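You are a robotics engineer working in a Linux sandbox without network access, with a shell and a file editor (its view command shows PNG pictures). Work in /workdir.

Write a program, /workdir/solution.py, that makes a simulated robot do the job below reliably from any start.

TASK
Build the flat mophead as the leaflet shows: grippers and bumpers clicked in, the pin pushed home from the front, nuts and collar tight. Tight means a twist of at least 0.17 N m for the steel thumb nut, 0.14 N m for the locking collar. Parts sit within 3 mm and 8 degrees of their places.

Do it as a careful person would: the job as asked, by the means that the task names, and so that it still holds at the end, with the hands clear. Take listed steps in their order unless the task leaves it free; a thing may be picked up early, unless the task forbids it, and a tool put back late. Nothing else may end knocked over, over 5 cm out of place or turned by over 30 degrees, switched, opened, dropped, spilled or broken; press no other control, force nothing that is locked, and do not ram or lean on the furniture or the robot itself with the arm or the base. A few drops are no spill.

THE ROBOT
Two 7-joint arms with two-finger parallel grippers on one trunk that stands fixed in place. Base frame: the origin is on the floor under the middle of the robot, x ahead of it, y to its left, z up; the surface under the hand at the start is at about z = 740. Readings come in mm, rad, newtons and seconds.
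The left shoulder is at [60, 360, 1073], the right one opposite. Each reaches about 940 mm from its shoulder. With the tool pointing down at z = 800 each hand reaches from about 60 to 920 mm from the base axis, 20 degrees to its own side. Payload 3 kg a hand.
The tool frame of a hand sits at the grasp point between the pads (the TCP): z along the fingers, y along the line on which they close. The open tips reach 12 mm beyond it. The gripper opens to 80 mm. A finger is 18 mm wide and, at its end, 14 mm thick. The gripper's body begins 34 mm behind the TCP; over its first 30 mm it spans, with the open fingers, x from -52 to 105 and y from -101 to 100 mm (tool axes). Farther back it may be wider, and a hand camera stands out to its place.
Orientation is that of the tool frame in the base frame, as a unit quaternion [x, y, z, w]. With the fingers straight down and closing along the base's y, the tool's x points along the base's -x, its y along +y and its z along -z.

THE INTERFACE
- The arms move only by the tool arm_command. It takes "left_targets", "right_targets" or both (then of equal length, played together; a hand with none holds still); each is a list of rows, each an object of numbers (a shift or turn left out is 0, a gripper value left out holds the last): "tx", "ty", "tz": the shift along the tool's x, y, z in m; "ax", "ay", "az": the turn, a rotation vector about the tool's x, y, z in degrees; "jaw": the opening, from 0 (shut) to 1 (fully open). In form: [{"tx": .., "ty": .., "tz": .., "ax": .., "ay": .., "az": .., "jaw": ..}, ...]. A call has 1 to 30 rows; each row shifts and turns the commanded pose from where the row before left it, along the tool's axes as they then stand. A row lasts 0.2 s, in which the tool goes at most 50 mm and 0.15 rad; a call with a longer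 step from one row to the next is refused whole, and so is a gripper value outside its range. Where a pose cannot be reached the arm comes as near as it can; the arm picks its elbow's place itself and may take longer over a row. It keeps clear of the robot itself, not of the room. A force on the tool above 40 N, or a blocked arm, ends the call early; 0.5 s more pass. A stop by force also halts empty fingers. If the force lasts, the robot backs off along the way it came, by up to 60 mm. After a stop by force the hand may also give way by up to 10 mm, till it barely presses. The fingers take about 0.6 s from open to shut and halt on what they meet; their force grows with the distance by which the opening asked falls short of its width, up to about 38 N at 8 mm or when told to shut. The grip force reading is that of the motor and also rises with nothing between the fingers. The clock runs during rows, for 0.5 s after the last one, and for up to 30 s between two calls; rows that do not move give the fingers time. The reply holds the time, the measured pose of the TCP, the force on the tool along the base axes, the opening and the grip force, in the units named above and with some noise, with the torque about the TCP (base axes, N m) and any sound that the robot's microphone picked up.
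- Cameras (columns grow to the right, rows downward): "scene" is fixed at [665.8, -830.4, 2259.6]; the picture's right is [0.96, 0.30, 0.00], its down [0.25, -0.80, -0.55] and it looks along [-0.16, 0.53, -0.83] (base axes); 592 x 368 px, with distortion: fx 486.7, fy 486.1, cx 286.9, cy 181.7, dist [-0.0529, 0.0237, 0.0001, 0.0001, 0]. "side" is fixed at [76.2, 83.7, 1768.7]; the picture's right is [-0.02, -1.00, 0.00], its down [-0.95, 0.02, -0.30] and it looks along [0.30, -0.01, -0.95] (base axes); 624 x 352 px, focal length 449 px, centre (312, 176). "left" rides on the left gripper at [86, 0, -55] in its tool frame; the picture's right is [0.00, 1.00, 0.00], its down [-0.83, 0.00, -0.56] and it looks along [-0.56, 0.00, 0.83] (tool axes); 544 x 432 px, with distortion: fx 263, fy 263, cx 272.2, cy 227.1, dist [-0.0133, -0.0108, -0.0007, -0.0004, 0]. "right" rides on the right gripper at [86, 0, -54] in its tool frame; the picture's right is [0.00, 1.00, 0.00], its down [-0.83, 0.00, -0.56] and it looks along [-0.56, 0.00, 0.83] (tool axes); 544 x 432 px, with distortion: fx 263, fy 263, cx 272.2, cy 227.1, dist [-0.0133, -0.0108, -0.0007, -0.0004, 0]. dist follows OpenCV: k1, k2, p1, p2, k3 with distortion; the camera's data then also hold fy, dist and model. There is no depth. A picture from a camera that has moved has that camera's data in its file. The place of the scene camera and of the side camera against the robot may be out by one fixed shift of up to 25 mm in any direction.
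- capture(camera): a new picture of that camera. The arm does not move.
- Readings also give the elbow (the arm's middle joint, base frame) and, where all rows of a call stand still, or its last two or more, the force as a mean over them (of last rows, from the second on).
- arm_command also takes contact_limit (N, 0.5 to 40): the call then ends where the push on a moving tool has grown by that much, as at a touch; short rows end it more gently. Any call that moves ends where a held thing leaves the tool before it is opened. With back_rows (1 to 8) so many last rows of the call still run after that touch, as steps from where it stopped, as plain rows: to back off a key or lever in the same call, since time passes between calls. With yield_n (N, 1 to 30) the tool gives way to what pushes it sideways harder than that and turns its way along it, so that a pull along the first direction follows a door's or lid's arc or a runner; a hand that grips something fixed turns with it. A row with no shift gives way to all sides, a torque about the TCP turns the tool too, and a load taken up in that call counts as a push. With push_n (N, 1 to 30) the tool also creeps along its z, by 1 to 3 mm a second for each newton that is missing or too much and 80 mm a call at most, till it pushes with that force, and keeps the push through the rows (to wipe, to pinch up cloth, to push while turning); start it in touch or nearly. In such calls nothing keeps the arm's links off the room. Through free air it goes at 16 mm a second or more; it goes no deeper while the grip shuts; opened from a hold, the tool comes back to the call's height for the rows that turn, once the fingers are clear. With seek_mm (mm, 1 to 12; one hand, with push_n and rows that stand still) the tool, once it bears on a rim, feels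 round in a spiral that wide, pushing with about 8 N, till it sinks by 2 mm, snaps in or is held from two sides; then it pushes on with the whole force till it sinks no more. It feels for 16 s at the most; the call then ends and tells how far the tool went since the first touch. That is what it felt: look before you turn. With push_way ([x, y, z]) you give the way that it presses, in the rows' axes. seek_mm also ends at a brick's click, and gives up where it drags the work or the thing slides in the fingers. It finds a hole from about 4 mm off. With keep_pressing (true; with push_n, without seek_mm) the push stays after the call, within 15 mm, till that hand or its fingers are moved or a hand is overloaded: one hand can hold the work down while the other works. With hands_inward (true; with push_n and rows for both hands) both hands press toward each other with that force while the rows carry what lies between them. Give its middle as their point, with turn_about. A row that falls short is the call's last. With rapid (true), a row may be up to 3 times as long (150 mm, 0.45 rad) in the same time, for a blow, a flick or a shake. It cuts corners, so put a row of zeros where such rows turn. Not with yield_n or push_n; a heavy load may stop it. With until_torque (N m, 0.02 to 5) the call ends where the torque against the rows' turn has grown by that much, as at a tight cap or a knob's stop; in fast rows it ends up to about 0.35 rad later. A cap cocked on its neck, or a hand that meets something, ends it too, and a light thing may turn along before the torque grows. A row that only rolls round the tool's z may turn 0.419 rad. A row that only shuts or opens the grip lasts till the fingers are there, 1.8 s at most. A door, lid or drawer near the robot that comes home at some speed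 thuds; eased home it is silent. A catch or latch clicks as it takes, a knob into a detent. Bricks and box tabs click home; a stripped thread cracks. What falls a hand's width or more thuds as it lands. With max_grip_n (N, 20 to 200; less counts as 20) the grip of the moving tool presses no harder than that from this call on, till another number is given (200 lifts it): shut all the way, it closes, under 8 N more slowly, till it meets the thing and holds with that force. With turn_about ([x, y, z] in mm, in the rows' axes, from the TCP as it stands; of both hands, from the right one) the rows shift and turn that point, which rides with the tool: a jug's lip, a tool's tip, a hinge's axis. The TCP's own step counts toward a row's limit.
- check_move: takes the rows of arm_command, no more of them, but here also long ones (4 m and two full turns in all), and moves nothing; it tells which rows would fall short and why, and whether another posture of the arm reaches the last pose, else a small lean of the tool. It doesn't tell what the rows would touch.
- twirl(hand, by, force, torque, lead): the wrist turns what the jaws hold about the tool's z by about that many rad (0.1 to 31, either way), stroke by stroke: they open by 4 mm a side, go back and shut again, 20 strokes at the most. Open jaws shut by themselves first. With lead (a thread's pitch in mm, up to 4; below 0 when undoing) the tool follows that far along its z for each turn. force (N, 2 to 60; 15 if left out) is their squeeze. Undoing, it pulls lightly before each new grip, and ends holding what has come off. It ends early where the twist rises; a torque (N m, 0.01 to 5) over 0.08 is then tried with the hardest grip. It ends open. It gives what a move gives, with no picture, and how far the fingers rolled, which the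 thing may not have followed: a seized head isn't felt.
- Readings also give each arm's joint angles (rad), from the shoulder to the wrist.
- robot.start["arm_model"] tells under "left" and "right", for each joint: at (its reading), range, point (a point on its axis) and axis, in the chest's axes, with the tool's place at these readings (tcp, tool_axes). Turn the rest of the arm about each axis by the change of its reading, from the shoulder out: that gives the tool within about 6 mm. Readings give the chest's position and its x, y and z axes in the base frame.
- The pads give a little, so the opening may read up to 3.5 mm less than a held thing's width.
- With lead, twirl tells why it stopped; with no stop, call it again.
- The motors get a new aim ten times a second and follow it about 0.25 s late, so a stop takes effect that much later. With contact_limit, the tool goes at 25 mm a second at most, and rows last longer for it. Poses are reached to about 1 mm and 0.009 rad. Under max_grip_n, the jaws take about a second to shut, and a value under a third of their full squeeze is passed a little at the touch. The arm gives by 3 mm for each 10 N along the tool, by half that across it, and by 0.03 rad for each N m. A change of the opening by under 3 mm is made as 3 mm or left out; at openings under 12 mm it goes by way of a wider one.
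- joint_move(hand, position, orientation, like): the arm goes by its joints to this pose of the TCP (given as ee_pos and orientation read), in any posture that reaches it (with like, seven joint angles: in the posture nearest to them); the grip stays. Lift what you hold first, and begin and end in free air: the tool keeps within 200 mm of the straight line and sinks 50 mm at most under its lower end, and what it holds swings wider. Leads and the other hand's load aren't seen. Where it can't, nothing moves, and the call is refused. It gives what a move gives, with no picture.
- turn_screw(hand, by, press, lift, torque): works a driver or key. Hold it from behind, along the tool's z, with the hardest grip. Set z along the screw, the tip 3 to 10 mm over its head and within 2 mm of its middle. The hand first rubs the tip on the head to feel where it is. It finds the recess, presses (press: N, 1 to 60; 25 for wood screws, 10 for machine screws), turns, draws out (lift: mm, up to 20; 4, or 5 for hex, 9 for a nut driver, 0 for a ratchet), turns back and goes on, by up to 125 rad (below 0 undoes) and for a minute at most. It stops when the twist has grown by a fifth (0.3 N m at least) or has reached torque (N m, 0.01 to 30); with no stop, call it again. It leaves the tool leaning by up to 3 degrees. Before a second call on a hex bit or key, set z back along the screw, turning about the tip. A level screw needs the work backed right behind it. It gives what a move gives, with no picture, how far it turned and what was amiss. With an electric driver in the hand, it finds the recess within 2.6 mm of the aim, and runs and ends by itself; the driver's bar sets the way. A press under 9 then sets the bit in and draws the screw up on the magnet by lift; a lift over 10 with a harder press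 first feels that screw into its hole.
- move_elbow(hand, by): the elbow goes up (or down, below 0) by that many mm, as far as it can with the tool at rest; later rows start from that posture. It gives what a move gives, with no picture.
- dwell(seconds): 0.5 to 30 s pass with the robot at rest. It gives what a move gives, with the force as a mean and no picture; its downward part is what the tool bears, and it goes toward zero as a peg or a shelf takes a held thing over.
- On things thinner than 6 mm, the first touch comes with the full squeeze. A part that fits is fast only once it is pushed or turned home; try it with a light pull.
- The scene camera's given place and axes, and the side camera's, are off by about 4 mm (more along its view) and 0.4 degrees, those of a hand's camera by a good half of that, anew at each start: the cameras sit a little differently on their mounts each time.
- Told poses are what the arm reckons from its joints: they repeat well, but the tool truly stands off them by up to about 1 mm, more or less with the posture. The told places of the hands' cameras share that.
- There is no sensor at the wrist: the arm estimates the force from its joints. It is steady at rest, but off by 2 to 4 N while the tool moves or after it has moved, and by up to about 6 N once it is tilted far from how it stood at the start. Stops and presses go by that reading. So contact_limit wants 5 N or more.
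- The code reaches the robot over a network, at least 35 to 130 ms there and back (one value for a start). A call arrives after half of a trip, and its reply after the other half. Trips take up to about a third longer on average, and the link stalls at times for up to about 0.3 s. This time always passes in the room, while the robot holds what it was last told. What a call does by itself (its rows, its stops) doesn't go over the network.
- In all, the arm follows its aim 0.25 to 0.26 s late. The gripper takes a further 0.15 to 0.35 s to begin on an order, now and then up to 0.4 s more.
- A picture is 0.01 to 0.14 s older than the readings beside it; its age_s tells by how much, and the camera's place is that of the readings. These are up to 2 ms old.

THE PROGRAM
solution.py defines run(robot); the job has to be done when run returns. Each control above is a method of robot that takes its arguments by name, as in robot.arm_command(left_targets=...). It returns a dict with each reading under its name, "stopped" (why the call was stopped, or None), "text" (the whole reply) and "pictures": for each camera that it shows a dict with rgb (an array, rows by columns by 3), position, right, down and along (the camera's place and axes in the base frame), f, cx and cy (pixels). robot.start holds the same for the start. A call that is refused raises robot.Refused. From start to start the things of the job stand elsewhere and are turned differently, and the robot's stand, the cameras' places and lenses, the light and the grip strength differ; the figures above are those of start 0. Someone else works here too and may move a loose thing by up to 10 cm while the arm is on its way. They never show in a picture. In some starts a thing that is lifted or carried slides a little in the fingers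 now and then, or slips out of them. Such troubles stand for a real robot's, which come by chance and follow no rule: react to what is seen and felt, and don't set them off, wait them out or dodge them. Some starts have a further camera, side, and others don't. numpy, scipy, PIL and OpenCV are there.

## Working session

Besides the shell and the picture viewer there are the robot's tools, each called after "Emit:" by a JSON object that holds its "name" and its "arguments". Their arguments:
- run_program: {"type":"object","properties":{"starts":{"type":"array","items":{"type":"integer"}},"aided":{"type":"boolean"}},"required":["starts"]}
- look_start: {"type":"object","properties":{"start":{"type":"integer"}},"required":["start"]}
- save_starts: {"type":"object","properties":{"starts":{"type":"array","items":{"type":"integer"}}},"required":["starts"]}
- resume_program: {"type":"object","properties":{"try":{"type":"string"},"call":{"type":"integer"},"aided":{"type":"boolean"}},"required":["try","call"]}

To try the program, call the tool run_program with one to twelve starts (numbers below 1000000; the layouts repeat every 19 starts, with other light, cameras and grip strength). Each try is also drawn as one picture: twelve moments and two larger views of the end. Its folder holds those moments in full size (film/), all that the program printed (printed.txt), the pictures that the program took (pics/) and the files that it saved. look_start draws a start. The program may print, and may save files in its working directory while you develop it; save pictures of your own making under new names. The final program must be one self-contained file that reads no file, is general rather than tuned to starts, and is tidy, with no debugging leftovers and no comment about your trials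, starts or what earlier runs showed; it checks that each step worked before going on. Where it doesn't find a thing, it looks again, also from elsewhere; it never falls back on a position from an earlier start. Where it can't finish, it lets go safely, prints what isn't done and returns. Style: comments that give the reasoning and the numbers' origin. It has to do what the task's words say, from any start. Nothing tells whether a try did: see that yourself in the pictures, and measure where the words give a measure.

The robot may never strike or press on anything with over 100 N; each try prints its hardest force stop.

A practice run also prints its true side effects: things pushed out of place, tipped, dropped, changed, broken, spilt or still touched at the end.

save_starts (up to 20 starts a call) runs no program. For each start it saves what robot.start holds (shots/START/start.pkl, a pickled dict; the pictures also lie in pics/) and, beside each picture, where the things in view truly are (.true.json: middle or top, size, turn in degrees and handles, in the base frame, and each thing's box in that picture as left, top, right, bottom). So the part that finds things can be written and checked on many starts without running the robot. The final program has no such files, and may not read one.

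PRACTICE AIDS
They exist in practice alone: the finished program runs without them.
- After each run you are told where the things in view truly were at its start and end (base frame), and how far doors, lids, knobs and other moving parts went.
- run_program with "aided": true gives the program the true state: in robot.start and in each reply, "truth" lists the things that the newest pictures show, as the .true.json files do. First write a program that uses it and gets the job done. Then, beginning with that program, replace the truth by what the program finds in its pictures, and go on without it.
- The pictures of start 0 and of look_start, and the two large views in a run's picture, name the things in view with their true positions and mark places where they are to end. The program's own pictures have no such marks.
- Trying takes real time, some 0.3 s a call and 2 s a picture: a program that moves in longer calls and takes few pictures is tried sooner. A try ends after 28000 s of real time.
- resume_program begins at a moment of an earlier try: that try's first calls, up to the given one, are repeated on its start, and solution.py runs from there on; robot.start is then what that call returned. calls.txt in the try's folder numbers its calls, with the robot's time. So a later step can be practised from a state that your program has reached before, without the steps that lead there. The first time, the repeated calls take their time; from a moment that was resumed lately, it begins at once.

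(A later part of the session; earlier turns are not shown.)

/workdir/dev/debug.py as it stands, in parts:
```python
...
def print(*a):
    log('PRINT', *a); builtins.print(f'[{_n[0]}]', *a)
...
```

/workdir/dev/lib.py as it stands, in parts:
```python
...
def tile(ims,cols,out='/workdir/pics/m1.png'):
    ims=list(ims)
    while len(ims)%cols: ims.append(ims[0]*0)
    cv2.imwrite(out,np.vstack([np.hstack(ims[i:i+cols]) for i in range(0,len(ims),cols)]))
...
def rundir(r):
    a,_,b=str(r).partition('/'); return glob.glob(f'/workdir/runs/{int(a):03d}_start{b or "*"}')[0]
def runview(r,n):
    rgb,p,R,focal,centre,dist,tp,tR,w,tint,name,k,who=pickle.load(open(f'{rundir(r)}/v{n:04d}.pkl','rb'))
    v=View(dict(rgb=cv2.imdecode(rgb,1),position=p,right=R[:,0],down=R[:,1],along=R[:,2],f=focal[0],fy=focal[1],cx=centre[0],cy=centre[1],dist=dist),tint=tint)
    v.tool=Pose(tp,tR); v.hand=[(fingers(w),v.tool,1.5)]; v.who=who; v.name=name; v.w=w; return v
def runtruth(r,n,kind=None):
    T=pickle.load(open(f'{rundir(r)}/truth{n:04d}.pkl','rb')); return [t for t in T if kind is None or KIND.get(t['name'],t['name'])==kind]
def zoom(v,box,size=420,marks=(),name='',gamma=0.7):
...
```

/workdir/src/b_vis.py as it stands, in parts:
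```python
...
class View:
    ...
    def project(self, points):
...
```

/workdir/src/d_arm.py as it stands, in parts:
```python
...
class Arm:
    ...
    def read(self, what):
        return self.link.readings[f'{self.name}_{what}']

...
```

```bash
cd /workdir && cat src/c_find.py
```

```text
# ---------------------------------------------------------------------------------------------
# Finding: blobs of a part's tone tell where to try its shape, and its edges tell if it is there.
# ---------------------------------------------------------------------------------------------

CELL = 2.5
XS, YS = np.arange(200, 1020, CELL), np.arange(-640, 680, CELL)     # all that the arms can reach


class Search:
    """The tones of some views, in which what is already accounted for is marked as hidden."""

    def __init__(self, views):
        self.views, self.known = views, []
        self.rays = [view.rays(mesh(*(np.arange(0, n, 2) for n in view.size))) for view in views]
        self.tones = [view.map('tones').astype(np.int8) for view in views]
        for k, view in enumerate(views):
            # Beyond 62 degrees from plumb, the least height throws a thing far out of place.
            flat = -self.rays[k][:, 2] < 0.47 * np.linalg.norm(self.rays[k], axis=1)
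            self.tones[k][self._spread(k, flat) | self.silhouette(k, *view.hand[0][:2], 3)] = HIDDEN
            self.tones[k][[0, -1]] = self.tones[k][:, [0, -1]] = HIDDEN

    def _spread(self, k, marks):
        width, height = self.views[k].size
        return marks.reshape((width + 1) // 2, -1).T.repeat(2, 0).repeat(2, 1)[:height, :width]

    def silhouette(self, k, shape, pose, grow):
        camera, rays = self.views[k].camera.p, self.rays[k]
        eye = pose.inv(camera)
        points = np.vstack([solid.outline(eye, 20)[0] for solid in shape])
        middle, radius = pose(points.mean(0)) - camera, np.linalg.norm(points - points.mean(0), axis=1).max() + grow + 10
        near = np.linalg.norm(np.cross(rays, middle), axis=1) < radius * np.linalg.norm(rays, axis=1)
        near[near] = np.isfinite(first_hit(shape, eye, rays[near] @ pose.R, grow)[0])
        return self._spread(k, near)

    def explain(self, shape, pose, grow=3.0):
        self.known.append((shape, pose))
        for k, tones in enumerate(self.tones):
            tones[self.silhouette(k, shape, pose, grow)] = HIDDEN

    def at(self, k, pixels):
        column, row = np.moveaxis(np.clip(pixels + 0.5, 0, self.views[k].size - 1).astype(int), -1, 0)
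        return self.tones[k][row, column]

    def plan(self, tones, height):
        """For each cell of a level grid: the share of the views that show one of the tones there."""
        points = mesh(XS, YS, [TABLE + height])
        seen = np.array([self.at(k, view.project(points)) for k, view in enumerate(self.views)])
        hits = np.isin(seen, [TONES.index(t) for t in tones]).sum(0)
        return (hits / np.maximum((seen != HIDDEN).sum(0), 1)).reshape(len(XS), -1).astype(np.float32)

    def table_edges(self):
        """The x of the table's front edge, the y of its right and left edge, and how much darker
        it is beyond these two. The edges are the strongest long steps of brightness."""
        points, light = mesh(XS, YS, [TABLE]), []
        for k, view in enumerate(self.views):
            pixels = view.project(points).reshape(len(XS), -1, 2)
            light.append(np.ma.array(view.sample('log', pixels)[..., 2], mask=self.at(k, pixels) == HIDDEN))
        light = np.ma.stack(light)
        middle = light[:, (XS > 480) & (XS < 780)]
        ahead = np.ma.median(abs(light[:, 4:] - light[:, :-4]), 0)[:, np.abs(YS) < 350].filled(0)
        aside = np.ma.median(abs(middle[..., 4:] - middle[..., :-4]), 0).filled(0)
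        front = XS[2:-2][(np.percentile(ahead, 25, axis=1) * (XS[2:-2] < 600)).argmax()]
        edges = {s: YS[2:-2][(np.percentile(aside, 25, axis=0) * (s * YS[2:-2] > 250)).argmax()] for s in SIDES}

        def brightness(y):
            return np.ma.median(middle[..., np.abs(YS - y) < 15])

        return front, edges, {s: brightness(y - s * 30) - brightness(y + s * 45) for s, y in edges.items()}

    def blobs(self, tones, within, least):
        """The cells of each patch of the tones that has least mm2 or more, the largest first."""
        mask = cv2.morphologyEx(((self.plan(tones, 10) > 0.45) & within).astype(np.uint8), cv2.MORPH_OPEN, np.ones((2, 2)))
        count, names = cv2.connectedComponents(mask)
        blobs = [np.argwhere(names == n) * CELL + (XS[0], YS[0]) for n in range(1, count)]
        return sorted((blob for blob in blobs if len(blob) * CELL ** 2 >= least), key=len, reverse=True)

    def slide(self, points, tones, reach, step):
        """The level shift that lays most of the points on their tones, and the share that it does."""
        shifts = mesh(*[np.arange(-reach, reach + 0.1, step)] * 2, [0])
        middle, hits, seen = points.mean(0), 0, 0
        for k, view in enumerate(self.views):
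            pixels = view.project(points)
            if (self.at(k, pixels) != HIDDEN).any():
                under = self.at(k, pixels + (view.project(middle + shifts) - view.project(middle))[:, None])
                # A hidden point speaks neither for a place nor against it.
                hits, seen = hits + ((under == tones) + 0.3 * (under == HIDDEN)).sum(1), seen + len(points)
        score = hits / max(seen, 1) - 1e-4 * np.linalg.norm(shifts, axis=1)
        return shifts[score.argmax()], score.max()

    def likeness(self, shape, pose):
        """How the shape's silhouette and the patch of its tones overlap, from 0 to 1."""
        own = [TONES.index(solid.tone) for solid in shape if solid.tone in TONES]
        both = either = 0
        for k, tones in enumerate(self.tones):
            inside = self.silhouette(k, shape, pose, 0) & (tones != HIDDEN)
            if inside.any():
                toned = np.isin(tones, own) & self.silhouette(k, shape, pose, 6)
                both, either = both + (inside & toned).sum(), either + (inside | toned).sum()
        return both / max(either, 100)

    def near(self, spot, count=4):
        """The views that show a spot from the least distance."""
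        views = [view for view in self.views if view.shows(np.array([spot]))[0]]
        return sorted(views, key=lambda view: norm(view.camera.p - spot))[:count]

    def identify(self, kind, blob, rests):
        """The best fit of a part in one of its resting poses on a blob, with its likeness."""
        shape, spot = SHAPES[kind], (*blob.mean(0), TABLE)
        reach = np.clip(np.ptp(blob, axis=0).max() / 2, 9, 36) // 3 * 3
        guesses = []
        for rest, yaws in rests:
            points, tones = skin(shape, rest, 5)
            points, tones = points[tones != 'hole'], np.array([TONES.index(t) for t in tones[tones != 'hole']])
            thin = max(1, len(points) // 120)
            for yaw in yaws:
                place = level(*spot, yaw)
                shift, score = self.slide(place(points[::thin]), tones[::thin], reach, 3)
                guesses.append((score, place.moved(shift), rest, points, tones))
        # Tones alone can't tell a shaft from the grey plate under it, so the edges rank the guesses.
        views, best = self.near(np.add(spot, (0, 0, 10))) or self.views, max(guess[0] for guess in guesses)
        guesses = [guess for guess in guesses if guess[0] > (0.5 if kind == 'pin' else 0.8) * best]
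        guesses.sort(key=lambda guess: -guess[0] / 2
                    - fit_shape(views[:2], shape, guess[1] @ guess[2], (3, 3, 1, 0, 0, 3), (), (3,)).share)
        fits = []
        for _, place, rest, points, tones in guesses[:GUESSES[kind]]:
            pose = place.moved(self.slide(place(points), tones, 4.5, 1.5)[0]) @ rest
            fits.append(fit_shape(views, shape, pose, slack_at_rest(kind, pose, 3, 10), self.known, (5, 3, 2, 2)))
        if not fits:
            return Fit(level(*spot)), 0.0
        best = max(fits, key=lambda fit: fit.share + 0.25 * bore_shows(views, kind, fit.pose))
        return best, self.likeness(shape, best.pose)

    def bar(self, taken, length, behind, yaws, closed):
        """The place of a long patch in the plan: length by behind, bare in front and at the ends,
        and bare at the back if it is closed. Its origin is in the middle of its front edge."""
        offsets = np.arange(-100, 101) * CELL
        guesses = []
        for yaw in yaws:
            u, v, _ = level(0, 0, 0, yaw).inv(mesh(offsets, offsets, [0])).T.reshape(3, len(offsets), -1)
            along, deep = np.abs(u) < length / 2, (v > 0) & (v < behind)
            ends = (np.abs(u) < length / 2 + 20) & ~along & deep
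            sides = along & ~deep & (v > -12) & (v < behind + 12 * closed)
            kernel = (along & deep) / (along & deep).sum() - 0.7 * sides / sides.sum() - 0.3 * ends / ends.sum()
            _, score, _, (j, i) = cv2.minMaxLoc(cv2.filter2D(taken, -1, kernel, borderType=cv2.BORDER_CONSTANT))
            guesses.append((score, level(XS[i], YS[j], TABLE, yaw)))
        return max(guesses, key=lambda guess: guess[0])


def rests_of(kind):
    """The ways in which a part is laid out, each with the turns about the vertical that tell it apart."""
    def every(step, period=360):
        return np.arange(0, period, step)

    if kind == 'pin':
        # On the table its tip dips by 6 degrees; on the pin rest, or half on it, it lies higher.
        return [(Pose((8, 0, z), rot('y', dip)), every(15)) for z, dip in ((7.2, 6), (11, 0), (8, -6), (11, 14))]
    return [(Pose(), [0] if kind in ROUND else every(10, 360 if kind == 'clamp' else 180))]


# How many guesses are worth a full fit: the more ways a part can lie, the more.
GUESSES = {'gripper': 1, 'nut': 1, 'collar': 1, 'bumper': 2, 'fork': 3, 'clamp': 6, 'socket': 6, 'pin': 6}


def stands(pose):
    """If a part stands upright on the table. A fit from afar may lean by 10 degrees, but a part
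    that truly leans on something is also raised."""
    return pose.R[2, 2] > np.cos(np.radians(15)) and pose.p[2] < TABLE + 3.5


def over(kind):
    """The turn that lays a part upside down in its place."""
    return Pose((0, 0, 2 * middle_of(kind)[2]), rot('x', 180))


def is_askew(kind, pose):
    """If a part lies other than flat on the table, be it upright or upside down."""
    return kind != 'pin' and not stands(pose) and not stands(pose @ over(kind))


def settled(kind, pose):
    """A part that lies all but flat on the table does so exactly."""
    if kind == 'pin' or is_askew(kind, pose):
        return pose
    turn = Pose() if stands(pose) else over(kind)
    return level(*(pose @ turn).p[:2], TABLE, (pose @ turn).yaw) @ turn


def slack_at_rest(kind, pose, shift, turn):
    """How far a fit may move a part that lies on the table, in the part's own freedoms."""
    if kind == 'pin':
        return shift, shift, 1.5, 0, 4, turn
    if is_askew(kind, pose):
        return shift, shift, shift, turn, turn, 2 * turn
    return shift, shift, 1, 0, 0, turn * (kind not in ROUND)


def bore_shows(views, kind, pose):
    """Nuts and clamps are told from other grey things by a dark bore: 1 if it shows, 0 if not."""
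    if kind not in ('nut', 'clamp'):
        return 1.0
    bore = SHAPES[kind][-1]
    angles = spaced(0, 2 * np.pi, 0.6)
    ring = np.c_[np.cos(angles), np.sin(angles), 0 * angles]
    darker = []
    for view in views:
        inner, outer = (view.sample('log', view.project(pose((*bore.at, bore.span[1]) + radius * ring))[None])[0, :, 2]
                        for radius in (1.0, bore.radius + 3.5))
        darker.append(np.median(outer) - inner.mean())
    return float(np.clip(np.median(darker) / 0.4, 0, 1))


def true_way_up(views, kind, pose):
    """The pose, or else the one turned over. Where an underside shows, 0.5 to 1 of its edges are met;
    on a top face, chance meets up to 0.4 of them."""
    if kind not in UNDERSIDES:
        return pose
    height, marks = UNDERSIDES[kind]
    shape = [Placed(solid, Pose(), False) for solid in SHAPES[kind]] + marks

    def met(guess):
        fit = fit_shape(views, shape, guess, (0.7, 0.7, 1, 0, 0, 0), (), (2,))
        return fit.share if fit.count > 20 else 0.45

    return max(pose, pose @ Pose((0, 0, 2 * height), rot('x', 180)), key=met)


# The turns that bring a part onto each of its faces or to a lean, and after how many degrees its outline repeats.
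WHEEL = [('x', 0, 1), ('x', 30, 360), ('x', 90, 180), ('x', 180, 1)]
LANDINGS = {'gripper': WHEEL, 'nut': WHEEL, 'collar': WHEEL[:3], 'pin': [('y', 6, 360), ('y', -12, 360)],
            'socket': [('x', 0, 180)] + [(axis, angle, 360) for axis in 'xy' for angle in (70, 90, 105)],
            'bumper': [('x', 0, 180), ('x', 16, 360), ('y', 90, 180)],
            'fork': [('x', 0, 180), ('x', 180, 180)] + [(axis, angle, 360) for axis in 'xy' for angle in (22, 60, 90)],
            'clamp': [('x', 0, 360), ('x', 180, 180), ('x', 90, 180), ('y', 90, 180), ('y', 15, 360), ('y', -15, 360)]}
HIDDEN_EDGE = 0.35     # an edge that can't be seen counts as much as one that is met by chance


class Hunt(Search):
    """The search for a part that has tumbled. It may lie on any face, and on the frame, whose plate is
    as grey as some parts are. So this goes by edges."""

    def __init__(self, views, kind, frame, things):
        super().__init__(views)
        self.kind, self.tone = kind, SHAPES[kind][0].tone
        built = frame.shape[1:] + [Box(*sides, (0, PLATE)) for s in SIDES
                                   for sides in (((-190, 190), (s * 44, s * 45)), ((s * 189, s * 190), (-45, 45)))]
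        alike = [solid for solid in built if solid.tone == self.tone] + built[-1:]
        # What shows the part's tone within the outline of a thing of another tone lies on top of that.
        on_top = [(tones == TONES.index(self.tone)) & self.silhouette(k, built, frame.pose, -2)
                  & ~self.silhouette(k, alike, frame.pose, 2.5) for k, tones in enumerate(self.tones)]
        self.explain(built, frame.pose, 2.5)
        for tones, pixels in zip(self.tones, on_top):
            tones[pixels] = TONES.index(self.tone)
        for thing in things:
            self.explain(thing.shape, thing.pose, 2.5)

    def spots(self, within):
        """The ten places with the most edges of the part's tone that are not accounted for."""
        points, rough = mesh(XS, YS, [TABLE + 18]), []
        for k, view in enumerate(self.views):
            step = np.linalg.norm(cv2.morphologyEx(view.map('lab'), cv2.MORPH_GRADIENT, np.ones((3, 3))), axis=2)
            edges = ((step > 3 * np.median(step)) & (self.tones[k] == TONES.index(self.tone))).astype(np.float32)
            pixels = view.project(points).reshape(len(XS), -1, 2).astype(np.float32)
            rough.append(cv2.remap(cv2.GaussianBlur(edges, (0, 0), 7), pixels, None, cv2.INTER_LINEAR))
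        # What only one view shows is a glint or a shadow.
        rough = np.sort(rough, 0)[-3:-1].mean(0) * within
        peaks = np.argwhere((rough == cv2.dilate(rough, np.ones((11, 11)))) & (rough > 0.015))
        return [(XS[i], YS[j], TABLE) for i, j in sorted(peaks, key=lambda peak: -rough[tuple(peak)])[:10]]

    def slide_edges(self, views, shape, pose, shifts):
        """The share of the shape's edges that lie on steps in the pictures, at the best of the shifts, and that pose."""
        met = [np.zeros((len(shifts), 1))]
        for view in views:
            edges = Edges.of(view, shape, pose, spacing=4.5)
            pixels = view.project(pose(edges.points)) + (view.project(pose.p + shifts) - view.project(pose.p))[:, None]
            if len(edges.points):
                ahead, behind = (pixels + 1.3 * sign * edges.normals for sign in SIDES)
                step = np.linalg.norm(view.sample('lab', ahead) - view.sample('lab', behind), axis=2) / 4 - 0.3
                if edges.side.any():
                    tint = (view.sample(self.tone, ahead) - view.sample(self.tone, behind)) * edges.side / 0.15
                    step = np.where(edges.side, tint, step)
                met.append(np.where(self.at(self.views.index(view), pixels) == HIDDEN, HIDDEN_EDGE, np.clip(step, 0, 1)))
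        met = np.hstack(met).mean(1)
        return met.max(), pose.moved(shifts[met.argmax()])

    def find(self, spots):
        """The fits of the part near the spots, each with its merit and its middle."""
        kind, shape, found = self.kind, SHAPES[self.kind], []
        points = skin(shape, Pose(), 5)[0]
        middle, reach = middle_of(kind), np.ptp(points, axis=0).max() / 4 + 6
        shifts = mesh(*[spaced(-reach, reach, 2.2)] * 2, [0])
        for spot in spots:
            views, guesses = self.near(np.add(spot, (0, 0, 18))), []
            for (axis, angle, period), z in itertools.product(LANDINGS[kind], (0, PLATE, 18, BLOCK_TOP + 1)):
                turn = rot(axis, angle)
                rest = Pose((*-(turn @ middle)[:2], z - (points @ turn[2]).min()), turn)
                ways = [self.slide_edges(views[:3], shape, level(*spot, yaw) @ rest, shifts) for yaw in range(0, period, 12)]
                guesses += sorted(ways, key=lambda way: -way[0])[:2]
            for _, guess in sorted(guesses, key=lambda guess: -guess[0])[:10]:
                fit = fit_shape(views, shape, guess, slack_at_rest(kind, guess, 3, 10), self.known, (5, 3, 2, 2))
                seen = fit.count / max(1, sum(len(Edges.of(view, shape, fit.pose).points) for view in views))
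                # From afar a lean hardly shows in a small part, and most parts lie flat on a face.
                flat = np.abs(fit.pose.R[2]).max() > np.cos(np.radians(8))
                found.append((HIDDEN_EDGE + seen * (fit.share - HIDDEN_EDGE) + 0.08 * flat, fit.pose(middle), fit.pose))
        return found
```

```bash
cd /workdir && export OMP_NUM_THREADS=1; python3 dev/lg.py 51/172 690 760 '(PRINT|PLAN|FIT refit |shut|lay|let_go|lower|inspect)' 200 | tail -20; sed -n 1,40p dev/sh.py
```

```text
690 shut R 1 (679.6 -81.9 759.3 30.0 0.3) F[-1.8 1.3 2.6] w39.0
694 PRINT Trouble in fitting the collar: DROP collar.
727 PLAN collar (collar (9.3) right grasp (644.4 -61.0 759.0 15.1 0.0) w 38.9 seat (0.0 0.0 106.0 -0.0 0.0) tool (559.0 -13.2 865.0 85.2 0.0) tipped False (644.4 -61.0 740.0 15.1 0.0))
736 shut R 1 (645.5 -60.7 758.9 15.1 0.0) F[-0.4 -0.3 3.1] w38.7
745 lower R 3 (559.6 -11.5 886.9 84.9 0.4) F[-2.2 2.7 3.2] w38.7
746 lower R 12 {cl: 5} (558.8 -11.4 876.7 85.4 0.3) F[-0.2 0.8 1.5] w38.7 STOP9 touch
747 lower R 8 {push_n: 8} (559.4 -11.1 874.3 85.4 0.3) F[-1. 0.5 8. ] w38.7
748 lower R 1 (559.5 -11.1 874.3 85.4 0.3) F[0.1 0.8 4.3] w38.7
749 let_go R 1 (559.1 -10.9 873.3 85.4 0.2) F[-1.4 -0.6 3.2] w48.8
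751 FIT refit_frame frame (559.9 -10.9 739.3 -79.6 0.2) 0.70 n 188 d [-0.5 1.46 -0.66 0.1 0.12 0.01]
751 FIT inspect collar (559.0 -10.3 854.6 85.4 0.4) 1.00 n 102 d [ 0.52 0.97 0.14 -0.25 0.28 0 ]
# sh.py RUN:n:kind[:index] ... the view with the truth of that kind marked, and the best fit made there
exec(open('/workdir/dev/lib.py').read())
ims=[]
for a in sys.argv[1:]:
    r,n,kind,*rest=a.split(':'); n=max(int(f[-8:-4]) for f in glob.glob(rundir(r)+"/v0*.pkl") if int(f[-8:-4])<=int(n)); v=runview(r,n); h=int(rest[0]) if rest else 70
    T=runtruth(r,n,kind); 
    if len(rest)>1: c=np.array(eval(rest[1]),float)
    else: c=np.array(min(T,key=lambda t:norm((v.tool.p-t['centre'])[:2]))['centre'])
    print(a,[(t['centre'],t.get('tilt')) for t in T])
    px=np.clip(v.project(c).astype(int),h,v.size-h)
    F=[f for f in pickle.load(open(rundir(r)+'/fits.pkl','rb')) if f[0]==n and f[1]==kind]
    marks=max(F,key=lambda f:f[5])[6] if F else []
    ims.append(zoom(v,(*(px-h),*(px+h)),300,marks,a[:24]))
tile(ims,4)
```

```bash
cd /workdir && export OMP_NUM_THREADS=1; cat dev/lib.py | head -80; ls runs/051_start171 | head -5; ls runs/051_start171/pics | sed -n '1,3p;$p'
```

```text
import sys,glob,pickle,os,json
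for _f in sorted(glob.glob('/workdir/src/[a-w]_*.py')): exec(compile(open(_f).read(),_f,'exec'))
Pose.lean = property(lambda self: float(np.degrees(np.arccos(min(1.0, abs(self.R[2, 2]))))))
Pose.__repr__ = lambda self: f'({self.p[0]:.1f}, {self.p[1]:.1f}, {self.p[2]:.1f}; yaw {self.yaw:.1f}, lean {self.lean:.1f})'
def overlay(v,fits,size=330,pad=12,name='',box=None):
    items=[(e,f.pose) for f in fits for e in f.edges if e.view is v]
    if box is None:
        px=np.vstack([v.project(P(e.points)) for e,P in items]) if items else np.array([[0,0],v.size])
        lo=np.maximum(px.min(0)-pad,0).astype(int); hi=np.minimum(px.max(0)+pad,v.size).astype(int)
    else: lo,hi=np.array(box[:2]),np.array(box[2:])
    scale=size/max(hi-lo)
    im=(255*(v.rgb[lo[1]:hi[1],lo[0]:hi[0],::-1]/255.)**0.7).astype(np.uint8)
    im=cv2.resize(im,None,fx=scale,fy=scale,interpolation=cv2.INTER_CUBIC)
    for e,P in items:
        for p,w in zip(v.project(P(e.points)),e.weight*(np.abs(e.misses(P))<1)):
            q=(p-lo+0.5)*scale-0.5; cv2.circle(im,tuple((q*4).round().astype(int)),4,(0,255,0) if w>0.3 else (0,0,255),-1,cv2.LINE_AA,2)
    im=cv2.rotate(im,cv2.ROTATE_180); o=np.zeros((size+2,size+2,3),np.uint8); o[:im.shape[0],:im.shape[1]]=im
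    cv2.putText(o,name,(3,12),0,0.45,(255,255,255),1)
    return o
def tile(ims,cols,out='/workdir/pics/m1.png'):
    ims=list(ims)
    while len(ims)%cols: ims.append(ims[0]*0)
    cv2.imwrite(out,np.vstack([np.hstack(ims[i:i+cols]) for i in range(0,len(ims),cols)]))
class FakeRobot:
    def __init__(s,i): s.start=pickle.load(open(f'/workdir/shots/{i}/start.pkl','rb'))
np.set_printoptions(precision=2, suppress=True, linewidth=200)
def loadv(f):
    rgb,p,R,focal,centre,dist,tp,tR=pickle.load(open(f,'rb'))
    v=View(dict(rgb=rgb,position=p,right=R[:,0],down=R[:,1],along=R[:,2],f=focal[0],fy=focal[1],cx=centre[0],cy=centre[1],dist=dist))
    v.tool=Pose(tp,tR); return v
def crops(files,box=(172,230,372,400),size=420,cols=3,gamma=0.7):
    ims=[]
    for f in files:
        v=loadv(f); im=(255*(v.rgb[box[1]:box[3],box[0]:box[2],::-1]/255.)**gamma).astype(np.uint8)
        s=size/im.shape[1]; im=cv2.rotate(cv2.resize(im,None,fx=s,fy=s,interpolation=cv2.INTER_CUBIC),cv2.ROTATE_180)
        cv2.putText(im,os.path.basename(f)[:-4],(3,12),0,0.45,(255,255,255),1); ims.append(im)
    tile(ims,cols)
KIND = {'bare mop frame': 'frame', 'cloth gripper': 'gripper', 'end bumper': 'bumper', 'swivel fork': 'fork', 'saddle clamp': 'clamp',
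        'steel thumb nut': 'nut', 'pole socket': 'socket', 'pivot pin': 'pin', 'locking collar': 'collar'}
def survey_of(i):
    d=glob.glob(f'/workdir/runs/02[678]_start{i+19}')[0]
    vs=[loadv(f) for f in sorted(glob.glob(d+'/v*.pkl'))]
    for v in vs: v.hand=[(fingers(80),v.tool,1.5)]
    return vs,pickle.load(open(d+'/truth.pkl','rb'))
def tint_of(vs):
    Q=mesh(np.arange(330,700,8),np.arange(-400,400,8),[740])
    return np.median(np.vstack([v.sample('log',v.project(Q[v.shows(Q)])[None])[0] for v in vs]),0)
def tinted(i):
    vs,T=survey_of(i)
    for grp in (vs[:4],vs[4:]):
        t=tint_of(grp)
        for v in grp: v.tint=t
    return vs,T
def bench_of(i,n=None):
    d=pickle.load(open(f'/tmp/bench{i}.pkl' if n is None else f'{rundir(i)}/bench{n:04d}.pkl','rb')); B=Bench(); B.built=[(k,PARTS[k].seats[j]) for k,j in d.get('built',[])]; B.top,B.walls=d['top'],d['walls']
    B.frame=Thing('frame',Pose(*d['frame']),B.assembly(),0); B.set_built(B.built); B.loose=[Thing(k,Pose(p,R)) for k,p,R in d['loose']]
    B.fixed=[Thing('leaflet',Pose(*d['leaf']),pad=8)]+[Thing('clutter',Pose(p,R),[Box((-h[0],h[0]),(-h[1],h[1]),(0,22))]) for p,R,h in d['clutter'] if all(norm((p-t.pose.p)[:2])>15 for t in B.loose if t.kind=='collar')]
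    return B
def rundir(r):
    a,_,b=str(r).partition('/'); return glob.glob(f'/workdir/runs/{int(a):03d}_start{b or "*"}')[0]
def runview(r,n):
    rgb,p,R,focal,centre,dist,tp,tR,w,tint,name,k,who=pickle.load(open(f'{rundir(r)}/v{n:04d}.pkl','rb'))
    v=View(dict(rgb=cv2.imdecode(rgb,1),position=p,right=R[:,0],down=R[:,1],along=R[:,2],f=focal[0],fy=focal[1],cx=centre[0],cy=centre[1],dist=dist),tint=tint)
    v.tool=Pose(tp,tR); v.hand=[(fingers(w),v.tool,1.5)]; v.who=who; v.name=name; v.w=w; return v
def runtruth(r,n,kind=None):
    T=pickle.load(open(f'{rundir(r)}/truth{n:04d}.pkl','rb')); return [t for t in T if kind is None or KIND.get(t['name'],t['name'])==kind]
def zoom(v,box,size=420,marks=(),name='',gamma=0.7):
    lo,hi=np.array(box[:2]),np.array(box[2:]); scale=size/max(hi-lo)
    im=(255*(v.rgb[lo[1]:hi[1],lo[0]:hi[0],::-1]/255.)**gamma).astype(np.uint8)
    im=cv2.resize(im,None,fx=scale,fy=scale,interpolation=cv2.INTER_CUBIC)
    for px,ws in marks:
        for p,w in zip(px,ws):
            q=(p-lo+0.5)*scale-0.5; cv2.circle(im,tuple((q*4).round().astype(int)),4,(0,255,0) if w>0.3 else (0,0,255),-1,cv2.LINE_AA,2)
    im=cv2.rotate(im,cv2.ROTATE_180); o=np.zeros((size+2,size+2,3),np.uint8); o[:im.shape[0],:im.shape[1]]=im
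    cv2.putText(o,name,(3,12),0,0.45,(255,255,255),1); return o
def surveys_of(r):
    out=[]; cur=[]
    for f in sorted(glob.glob(rundir(r)+'/v0*.pkl')):
        n=int(f[-8:-4]); who=pickle.load(open(f,'rb'))[-1]
        if who.startswith('survey'):
bench0031.pkl
bench0079.pkl
bench0103.pkl
bench0127.pkl
bench0152.pkl
000_left.json
000_left.png
000_right.json
998_left.png
```

```bash
cd /workdir && export OMP_NUM_THREADS=1; cat > dev/c1.py <<'E'
# c1.py RUN:call:x,y,z ... zoom on a place in a view
exec(open('/workdir/dev/lib.py').read())
ims=[]
for a in sys.argv[1:]:
    r,n,c,*rest=a.split(':'); n=max(int(f[-8:-4]) for f in glob.glob(rundir(r)+"/v0*.pkl") if int(f[-8:-4])<=int(n)); v=runview(r,n); h=int(rest[0]) if rest else 60
    px=np.clip(v.project(np.array(eval(c),float)).astype(int),h,v.size-h)
    ims.append(zoom(v,(*(px-h),*(px+h)),400,[],f'{r}:{n}',0.6))
tile(ims,3)
E
python3 dev/c1.py 51/171:829:588,137,752:50 51/171:833:588,137,752:75 51/171:845:450,53,858:55 51/172:733:645,-61,752:50 51/172:737:645,-61,752:75 51/172:774:559,-11,858:55
```

```text
(no output)
```

View /workdir/pics/m1.png

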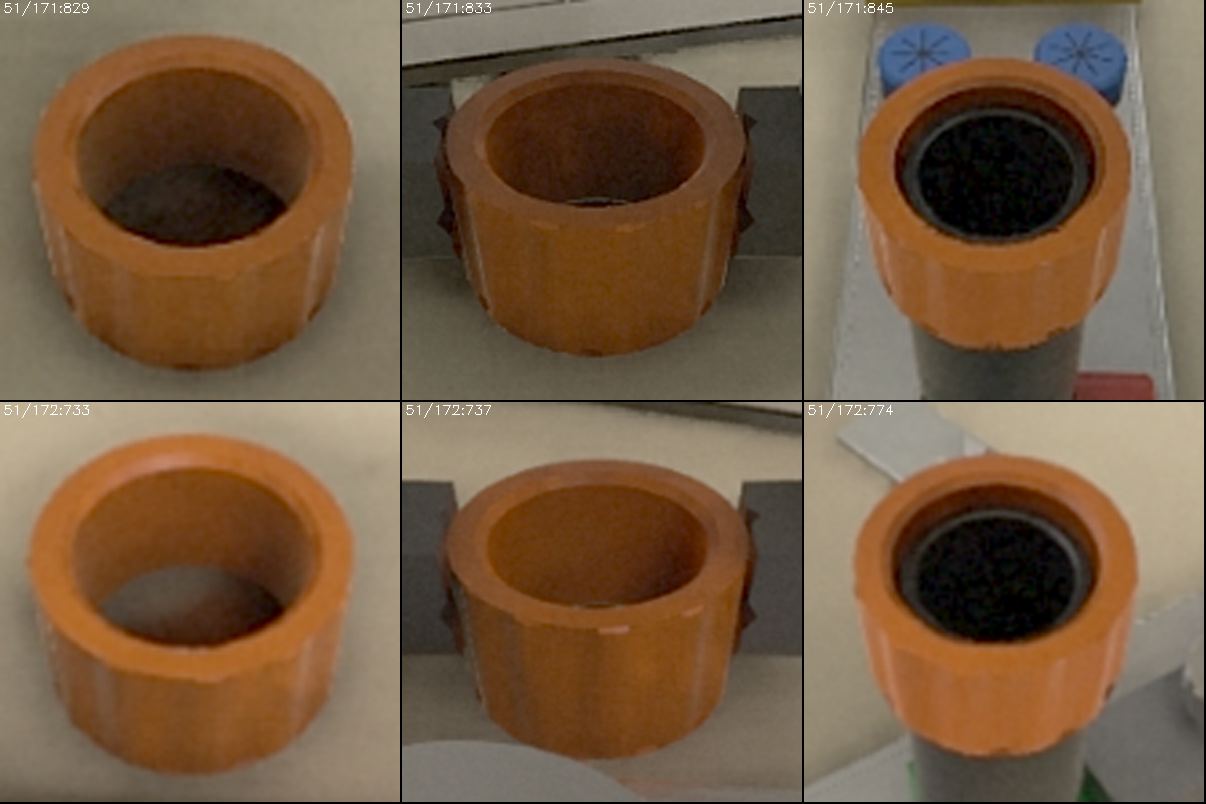

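```bash
cd /workdir && export OMP_NUM_THREADS=1; cat > /tmp/q.py <<'E'
exec(open('/workdir/dev/lib.py').read())
for r in ('51/171','51/172','51/173','51/177'):
    last=None
    for f in sorted(glob.glob(rundir(r)+'/truth0*.pkl')+glob.glob(rundir(r)+'/truth1*.pkl')):
        n=int(f[-8:-4]); T=runtruth(r,n,'collar')
        if T:
            s={k:v for k,v in T[0].items() if k not in('box','name','boxes')}
            key=(tuple(np.round(np.array(s['centre'])/20)),round(s.get('tilt',0)/20))
            if key!=last: print(r,n,str(s)[:200])
            last=key
E
python3 /tmp/q.py; grep -n -i "collar" runs/051_start171/calls.txt | head -3; ls runs/051_start171 | grep -v pkl
```

```text
51/171 4 {'centre': [545.0, -37.0, 751.0], 'size': [40.0, 40.0, 22.0], 'yaw': 72.0, 'tilt': 0, 'foot_top_z': [740.0, 762.0]}
51/171 727 {'centre': [610.0, 96.0, 760.0], 'size': [40.0, 40.0, 22.0], 'yaw': 45.0, 'tilt': 90, 'foot_top_z': [733.0, 787.0]}
51/171 774 {'centre': [514.0, -8.0, 980.0], 'size': [40.0, 40.0, 22.0], 'yaw': -146.0, 'tilt': 87, 'foot_top_z': [957.0, 1003.0]}
51/171 785 {'centre': [589.0, 137.0, 811.0], 'size': [40.0, 40.0, 22.0], 'yaw': 133.0, 'tilt': 179, 'foot_top_z': [800.0, 823.0]}
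51/171 833 {'centre': [588.0, 137.0, 751.0], 'size': [40.0, 40.0, 22.0], 'yaw': 133.0, 'tilt': 180, 'foot_top_z': [740.0, 762.0]}
51/171 838 {'centre': [450.0, 52.0, 920.0], 'size': [40.0, 40.0, 22.0], 'yaw': 58.0, 'tilt': 180, 'foot_top_z': [909.0, 931.0]}
51/171 840 {'centre': [450.0, 53.0, 884.0], 'size': [40.0, 40.0, 22.0], 'yaw': 58.0, 'tilt': 180, 'foot_top_z': [873.0, 895.0]}
51/171 845 {'centre': [450.0, 53.0, 857.0], 'size': [40.0, 40.0, 22.0], 'yaw': 58.0, 'tilt': 180, 'foot_top_z': [846.0, 868.0]}
51/172 4 {'centre': [680.0, -82.0, 751.0], 'size': [40.0, 40.0, 22.0], 'yaw': 96.0, 'tilt': 0, 'foot_top_z': [740.0, 762.0]}
51/172 698 {'centre': [646.0, -60.0, 751.0], 'size': [40.0, 40.0, 22.0], 'yaw': 96.0, 'tilt': 0, 'foot_top_z': [740.0, 762.0]}
51/172 742 {'centre': [559.0, -13.0, 920.0], 'size': [40.0, 40.0, 22.0], 'yaw': 166.0, 'tilt': 0, 'foot_top_z': [909.0, 931.0]}
51/172 744 {'centre': [559.0, -12.0, 884.0], 'size': [40.0, 40.0, 22.0], 'yaw': 166.0, 'tilt': 0, 'foot_top_z': [873.0, 895.0]}
51/172 751 {'centre': [560.0, -11.0, 866.0], 'size': [40.0, 40.0, 22.0], 'yaw': 166.0, 'tilt': 0, 'foot_top_z': [855.0, 877.0]}
51/173 5 {'centre': [655.0, -75.0, 751.0], 'size': [40.0, 40.0, 22.0], 'yaw': 88.0, 'tilt': 0, 'foot_top_z': [740.0, 762.0]}
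51/173 714 {'centre': [641.0, -75.0, 751.0], 'size': [40.0, 40.0, 22.0], 'yaw': 89.0, 'tilt': 0, 'foot_top_z': [740.0, 762.0]}
51/173 747 {'centre': [687.0, -126.0, 751.0], 'size': [40.0, 40.0, 22.0], 'yaw': 87.0, 'tilt': 0, 'foot_top_z': [740.0, 762.0]}
51/173 797 {'centre': [552.0, 37.0, 921.0], 'size': [40.0, 40.0, 22.0], 'yaw': 129.0, 'tilt': 0, 'foot_top_z': [910.0, 932.0]}
51/173 799 {'centre': [553.0, 36.0, 885.0], 'size': [40.0, 40.0, 22.0], 'yaw': 129.0, 'tilt': 0, 'foot_top_z': [874.0, 896.0]}
51/173 804 {'centre': [553.0, 37.0, 866.0], 'size': [40.0, 40.0, 22.0], 'yaw': 129.0, 'tilt': 0, 'foot_top_z': [855.0, 877.0]}
51/177 4 {'centre': [808.0, 90.0, 751.0], 'size': [40.0, 40.0, 22.0], 'yaw': 113.0, 'tilt': 0, 'foot_top_z': [740.0, 762.0]}
51/177 618 {'centre': [757.0, 115.0, 751.0], 'size': [40.0, 40.0, 22.0], 'yaw': 114.0, 'tilt': 0, 'foot_top_z': [740.0, 762.0]}
51/177 659 {'centre': [661.0, 121.0, 919.0], 'size': [40.0, 40.0, 22.0], 'yaw': -164.0, 'tilt': 0, 'foot_top_z': [908.0, 931.0]}
51/177 661 {'centre': [661.0, 121.0, 885.0], 'size': [40.0, 40.0, 22.0], 'yaw': -163.0, 'tilt': 0, 'foot_top_z': [873.0, 896.0]}
51/177 670 {'centre': [661.0, 121.0, 866.0], 'size': [40.0, 40.0, 22.0], 'yaw': -167.0, 'tilt': 0, 'foot_top_z': [855.0, 877.0]}
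calls.txt
film
film.png
log.txt
pics
printed.txt
solution.py
```

```bash
cd /workdir && export OMP_NUM_THREADS=1; cat src/d_arm.py; grep -n "lower" runs/051_start172/log.txt | tail -4 | cut -c1-260
```

```text
# ---------------------------------------------------------------------------------------------
# Moving
# ---------------------------------------------------------------------------------------------

class Trouble(Exception):
    """A step did not go as it should; it may be tried again."""


class Refusal(Trouble):
    """The robot would not make a move."""


class Link:
    """The robot, with its latest readings."""

    def __init__(self, robot):
        self.robot, self.readings = robot, robot.start
        self.snaps = 0      # how many parts were heard to click in, and not to pop out again

    def call(self, control, **arguments):
        try:
            reply = getattr(self.robot, control)(**arguments)
        except self.robot.Refused as refusal:
            raise Refusal(f'{control} was refused: {refusal}') from None
        if 'left_ee_pos' in reply:
            self.readings = reply
        sounds = ' '.join(line for line in reply['text'].split('\n') if 'heard' in line)
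        self.snaps += ('snap' in sounds or 'click' in sounds) - ('pop' in sounds)
        return reply


def as_row(step):
    return dict(zip(('tx', 'ty', 'tz', 'ax', 'ay', 'az'), map(float, np.r_[step[:3] / 1000, step[3:]])))


STILL = {'tx': 0.0}


class Arm:
    def __init__(self, link, name):
        self.link, self.name = link, name
        self.side = 1 if name == 'left' else -1
        start = link.robot.start
        model = start['arm_model'][name]
        chest = Pose(start['chest position'], np.array(start['chest axes']).T)
        self.zero, self.limits = np.array(model['at']), np.array(model['range'])
        self.pivots, self.axes = chest(model['point']), np.array(model['axis']) @ chest.R.T
        self.tool_at_zero = chest @ Pose(model['tcp'], Rotation.from_matrix(np.array(model['tool_axes']).T).as_matrix())
        self.parked = downward((440, 370 * self.side, 1035), 0, -20)
        self.fix, self.tint, self.mounts = Pose(), None, []
        # The thing in the jaws, its pose in the tool's axes, its width and how it was first seen there.
        self.load = self.inhand = self.held_width = self.sighted = None

    def read(self, what):
        return self.link.readings[f'{self.name}_{what}']

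    @property
    def pose(self):
        return Pose(self.read('ee_pos'), Rotation.from_quat(self.read('orientation')).as_matrix())

    @property
    def joints(self):
        return np.array(self.read('joint angles'), float)

    @property
    def width(self):
        return float(self.read('grip_width'))

    @property
    def force(self):
        return np.array(self.read('ft_force'), float)

    def forward(self, joints):
        """The tool's pose at these joint angles (rad), and a point on each joint's axis, and the axes."""
        chain, pivots, axes = Pose(), [], []
        for pivot, axis, angle in zip(self.pivots, self.axes, joints - self.zero):
            pivots.append(chain(pivot))
            axes.append(chain.R @ axis)
            turn = cv2.Rodrigues(axis * angle)[0]
            chain = chain @ Pose(pivot - turn @ pivot, turn)
        return chain @ self.tool_at_zero, np.array(pivots), np.array(axes)

    def solve(self, pose, near=None, flipped=False):
        """Joint angles that reach the pose well within their ranges, or None.

        From a posture near, they are those at which a straight move ends, for which the arm takes the
        least steps of its joints. Else the third joint is held at 0. The elbow then stands straight
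        over the line from shoulder to wrist, farthest from walls, table and other arm.
        flipped asks for the posture in which the forearm is rolled over.
        """
        free, stride = list(range(7)), 0.15
        if near is None:
            out = pose.p - 200 * pose.R[:, 2] - self.pivots[0]
            bearing = np.arctan2(out[1], out[0])
            middle = self.limits[6].mean()
            roll = wrap(self.side * (np.radians(pose.yaw) - bearing) - middle, 2 * np.pi) + middle
            near = [-self.side * bearing, 0.4, 0] + ([2.2, -1.9, 0.6, -0.5] if flipped else [2.0, 0, 0.8, roll])
            free, stride = [0, 1, 3, 4, 5, 6], 0.5
        joints = np.array(near, float)
        for _ in range(20):
            tool, pivots, axes = self.forward(joints)
            error = np.r_[pose.p - tool.p, cv2.Rodrigues(pose.R @ tool.R.T)[0].ravel()]
            if norm(error[:3]) < 0.2 and norm(error[3:]) < 0.002:
                return joints if self.leeway(joints) > 0 else None
            jacobian = np.vstack([np.cross(axes, tool.p - pivots).T, axes.T])
            step = np.linalg.lstsq(jacobian[:, free], error, rcond=1e-7)[0]
            joints[free] += step * min(1.0, stride / np.abs(step).max())
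        return None

    def leeway(self, joints):
        """The least room that a joint has (rad). Under 0.7 rad the elbow is all but straight."""
        return min((joints - self.limits[:, 0]).min() - 0.04, (self.limits[:, 1] - joints).min() - 0.04, joints[3] - 0.7)

    def move(self, control, **arguments):
        reply = self.link.call(control, **arguments)
        if self.load and 'left the tool' in (reply['stopped'] or ''):
            lost, self.load = self.load, None
            raise Trouble(f'the {PARTS[lost.kind].name} has slipped from the fingers')
        return reply

    def rows(self, rows, **options):
        for first in range(0, len(rows), 30):
            reply = self.move('arm_command', **{f'{self.name}_targets': rows[first:first + 30]}, **options)
            if reply['stopped']:
                break
        return reply

    def line(self, *goals, stride=40.0, rest=0, **options):
        """Goes straight through the goals, stride mm a row at most, and then rests for some rows."""
        rows, here = [], self.pose
        for goal in goals:
            whole = here.to(goal)
            count = int(max(1, np.ceil(norm(whole[:3]) / stride), np.ceil(norm(whole[3:]) / 7)))
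            way = [here.nudged(whole * k / count) for k in range(count + 1)]
            rows += [as_row(a.to(b)) for a, b in zip(way, way[1:])]
            here = goal
        return self.rows(rows + [STILL] * rest, **options)

    def arrived(self, reply, goal):
        if reply['stopped'] or norm(self.pose.p - goal.p) > 8:
            raise Trouble(f"the {self.name} hand was held up: {reply['stopped'] or 'out of reach'}")

    def go(self, *goals, **options):
        """A move through free air. Rows count from the commanded pose, which the tool may not have had."""
        if max(np.abs(self.pose.to(goal)).max() for goal in goals) > 0.4:
            reply = self.line(*goals, **options)
            if not reply['stopped'] and norm(self.pose.p - goals[-1].p) > 3:
                reply = self.line(goals[-1], **options)
            self.arrived(reply, goals[-1])

    def feel(self, goal, limit=5, stride=1.5):
        """Goes slowly till it touches something, and tells if it did."""
        return bool(self.line(goal, stride=stride, contact_limit=limit)['stopped'])

    def withdraw(self):
        """Lifts the open fingers off a part; slowly, for a fast move strays by more than their gap."""
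        self.go(self.pose.raised(50), stride=10, rest=1)

    def push(self, force, way=(0, 0, -1), **options):
        """Presses along a direction of the base frame."""
        way = self.pose.R.T @ way
        # The push overshoots by up to as much as it is raised, so a hard one is built up in stages.
        for share in (1 / 3, 2 / 3) if force > 20 else ():
            self.rows([STILL] * 4, push_n=force * share, push_way=way.tolist())
        reply = self.rows([STILL] * 8, push_n=force, push_way=way.tolist(), **options)
        if not options and not reply['stopped']:
            # A plain push leaves the commanded pose ahead of the tool, by what the arm has given.
            self.rows([as_row(np.r_[-force * way * (0.15, 0.15, 0.3), 0, 0, 0])])

    def posture(self, pose, joints=None):
        """Goes by the joints, into the given posture or else any. Tells if the robot found a way."""
        like = {} if joints is None else {'like': joints.tolist()}
        try:
            reply = self.move('joint_move', hand=self.name, position=pose.p.tolist(),
                              orientation=Rotation.from_matrix(pose.R).as_quat().tolist(), **like)
        except Refusal:
            return False
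        self.arrived(reply, pose)
        return True

    def swing(self, pose):
        """Goes by the joints from one place high over the table to another."""
        if norm(self.pose.to(pose)) > 5 and not (self.posture(pose, self.solve(pose)) or self.posture(pose)):
            raise Trouble(f'the {self.name} arm finds no way')

    def jaw(self, width):
        if abs(width - self.width) > 1:
            self.rows([{'jaw': float(np.clip(width / 80, 0, 1))}])

    def view_of(self, picture):
        view = View(picture, self.fix, self.tint)
        # The camera's pose is told in finer steps than the tool's, so the tool is placed from it.
        self.mounts.append(view.told.inv @ self.pose)
        turn = Rotation.from_matrix([mount.R for mount in self.mounts]).mean().as_matrix()
        view.tool = view.told @ Pose(np.median([mount.p for mount in self.mounts], axis=0), turn)
        view.hand = [(fingers(self.width), view.tool, 1.5)]
        return view

    def calibrate(self, views):
        """Learns the camera's place on its mount and its colour cast from views over the table."""
        fixes = sorted((camera_fix(view, self.width) for view in views), key=lambda fix: -fix[1])[:3]
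        self.fix = Pose(np.median([fix.p for fix, _ in fixes], axis=0), fixes[0][0].R)
        top = mesh(np.arange(460, 700, 8), np.arange(-380, 400, 8), [TABLE])
        colours = [view.sample('log', view.project(top[view.shows(top)])[None])[0] for view in views]
        self.tint = np.median(np.vstack(colours), 0)
        for view in views:
            view.camera, view.tint = view.told @ self.fix, self.tint

    def look(self):
        return self.view_of(self.link.call('capture', camera=self.name)['pictures'][self.name])
1399:[745 t1505]   lower<mount R 3  (559.6, -11.5, 886.9; yaw 84.9, lean 0.4) F[-2.2  2.7  3.2] Mz0.12 w38.7 g42.2 
1400:[746 t1508]   lower<mount R 12 {'contact_limit': 5} (558.8, -11.4, 876.7; yaw 85.4, lean 0.3) F[-0.2  0.8  1.5] Mz0.08 w38.7 g42.2 stopped in row 9 (right hand): the force on the tool changed by as much as was asked; the commanded pose now lies on the row
1401:[747 t1510]   lower<mount R 8 {'push_n': 8} (559.4, -11.1, 874.3; yaw 85.4, lean 0.3) F[-1.   0.5  8. ] Mz0.02 w38.7 g41.8 
1402:[748 t1510]   lower<mount R 1  (559.5, -11.1, 874.3; yaw 85.4, lean 0.3) F[0.1 0.8 4.3] Mz-0.02 w38.7 g42.1 
```

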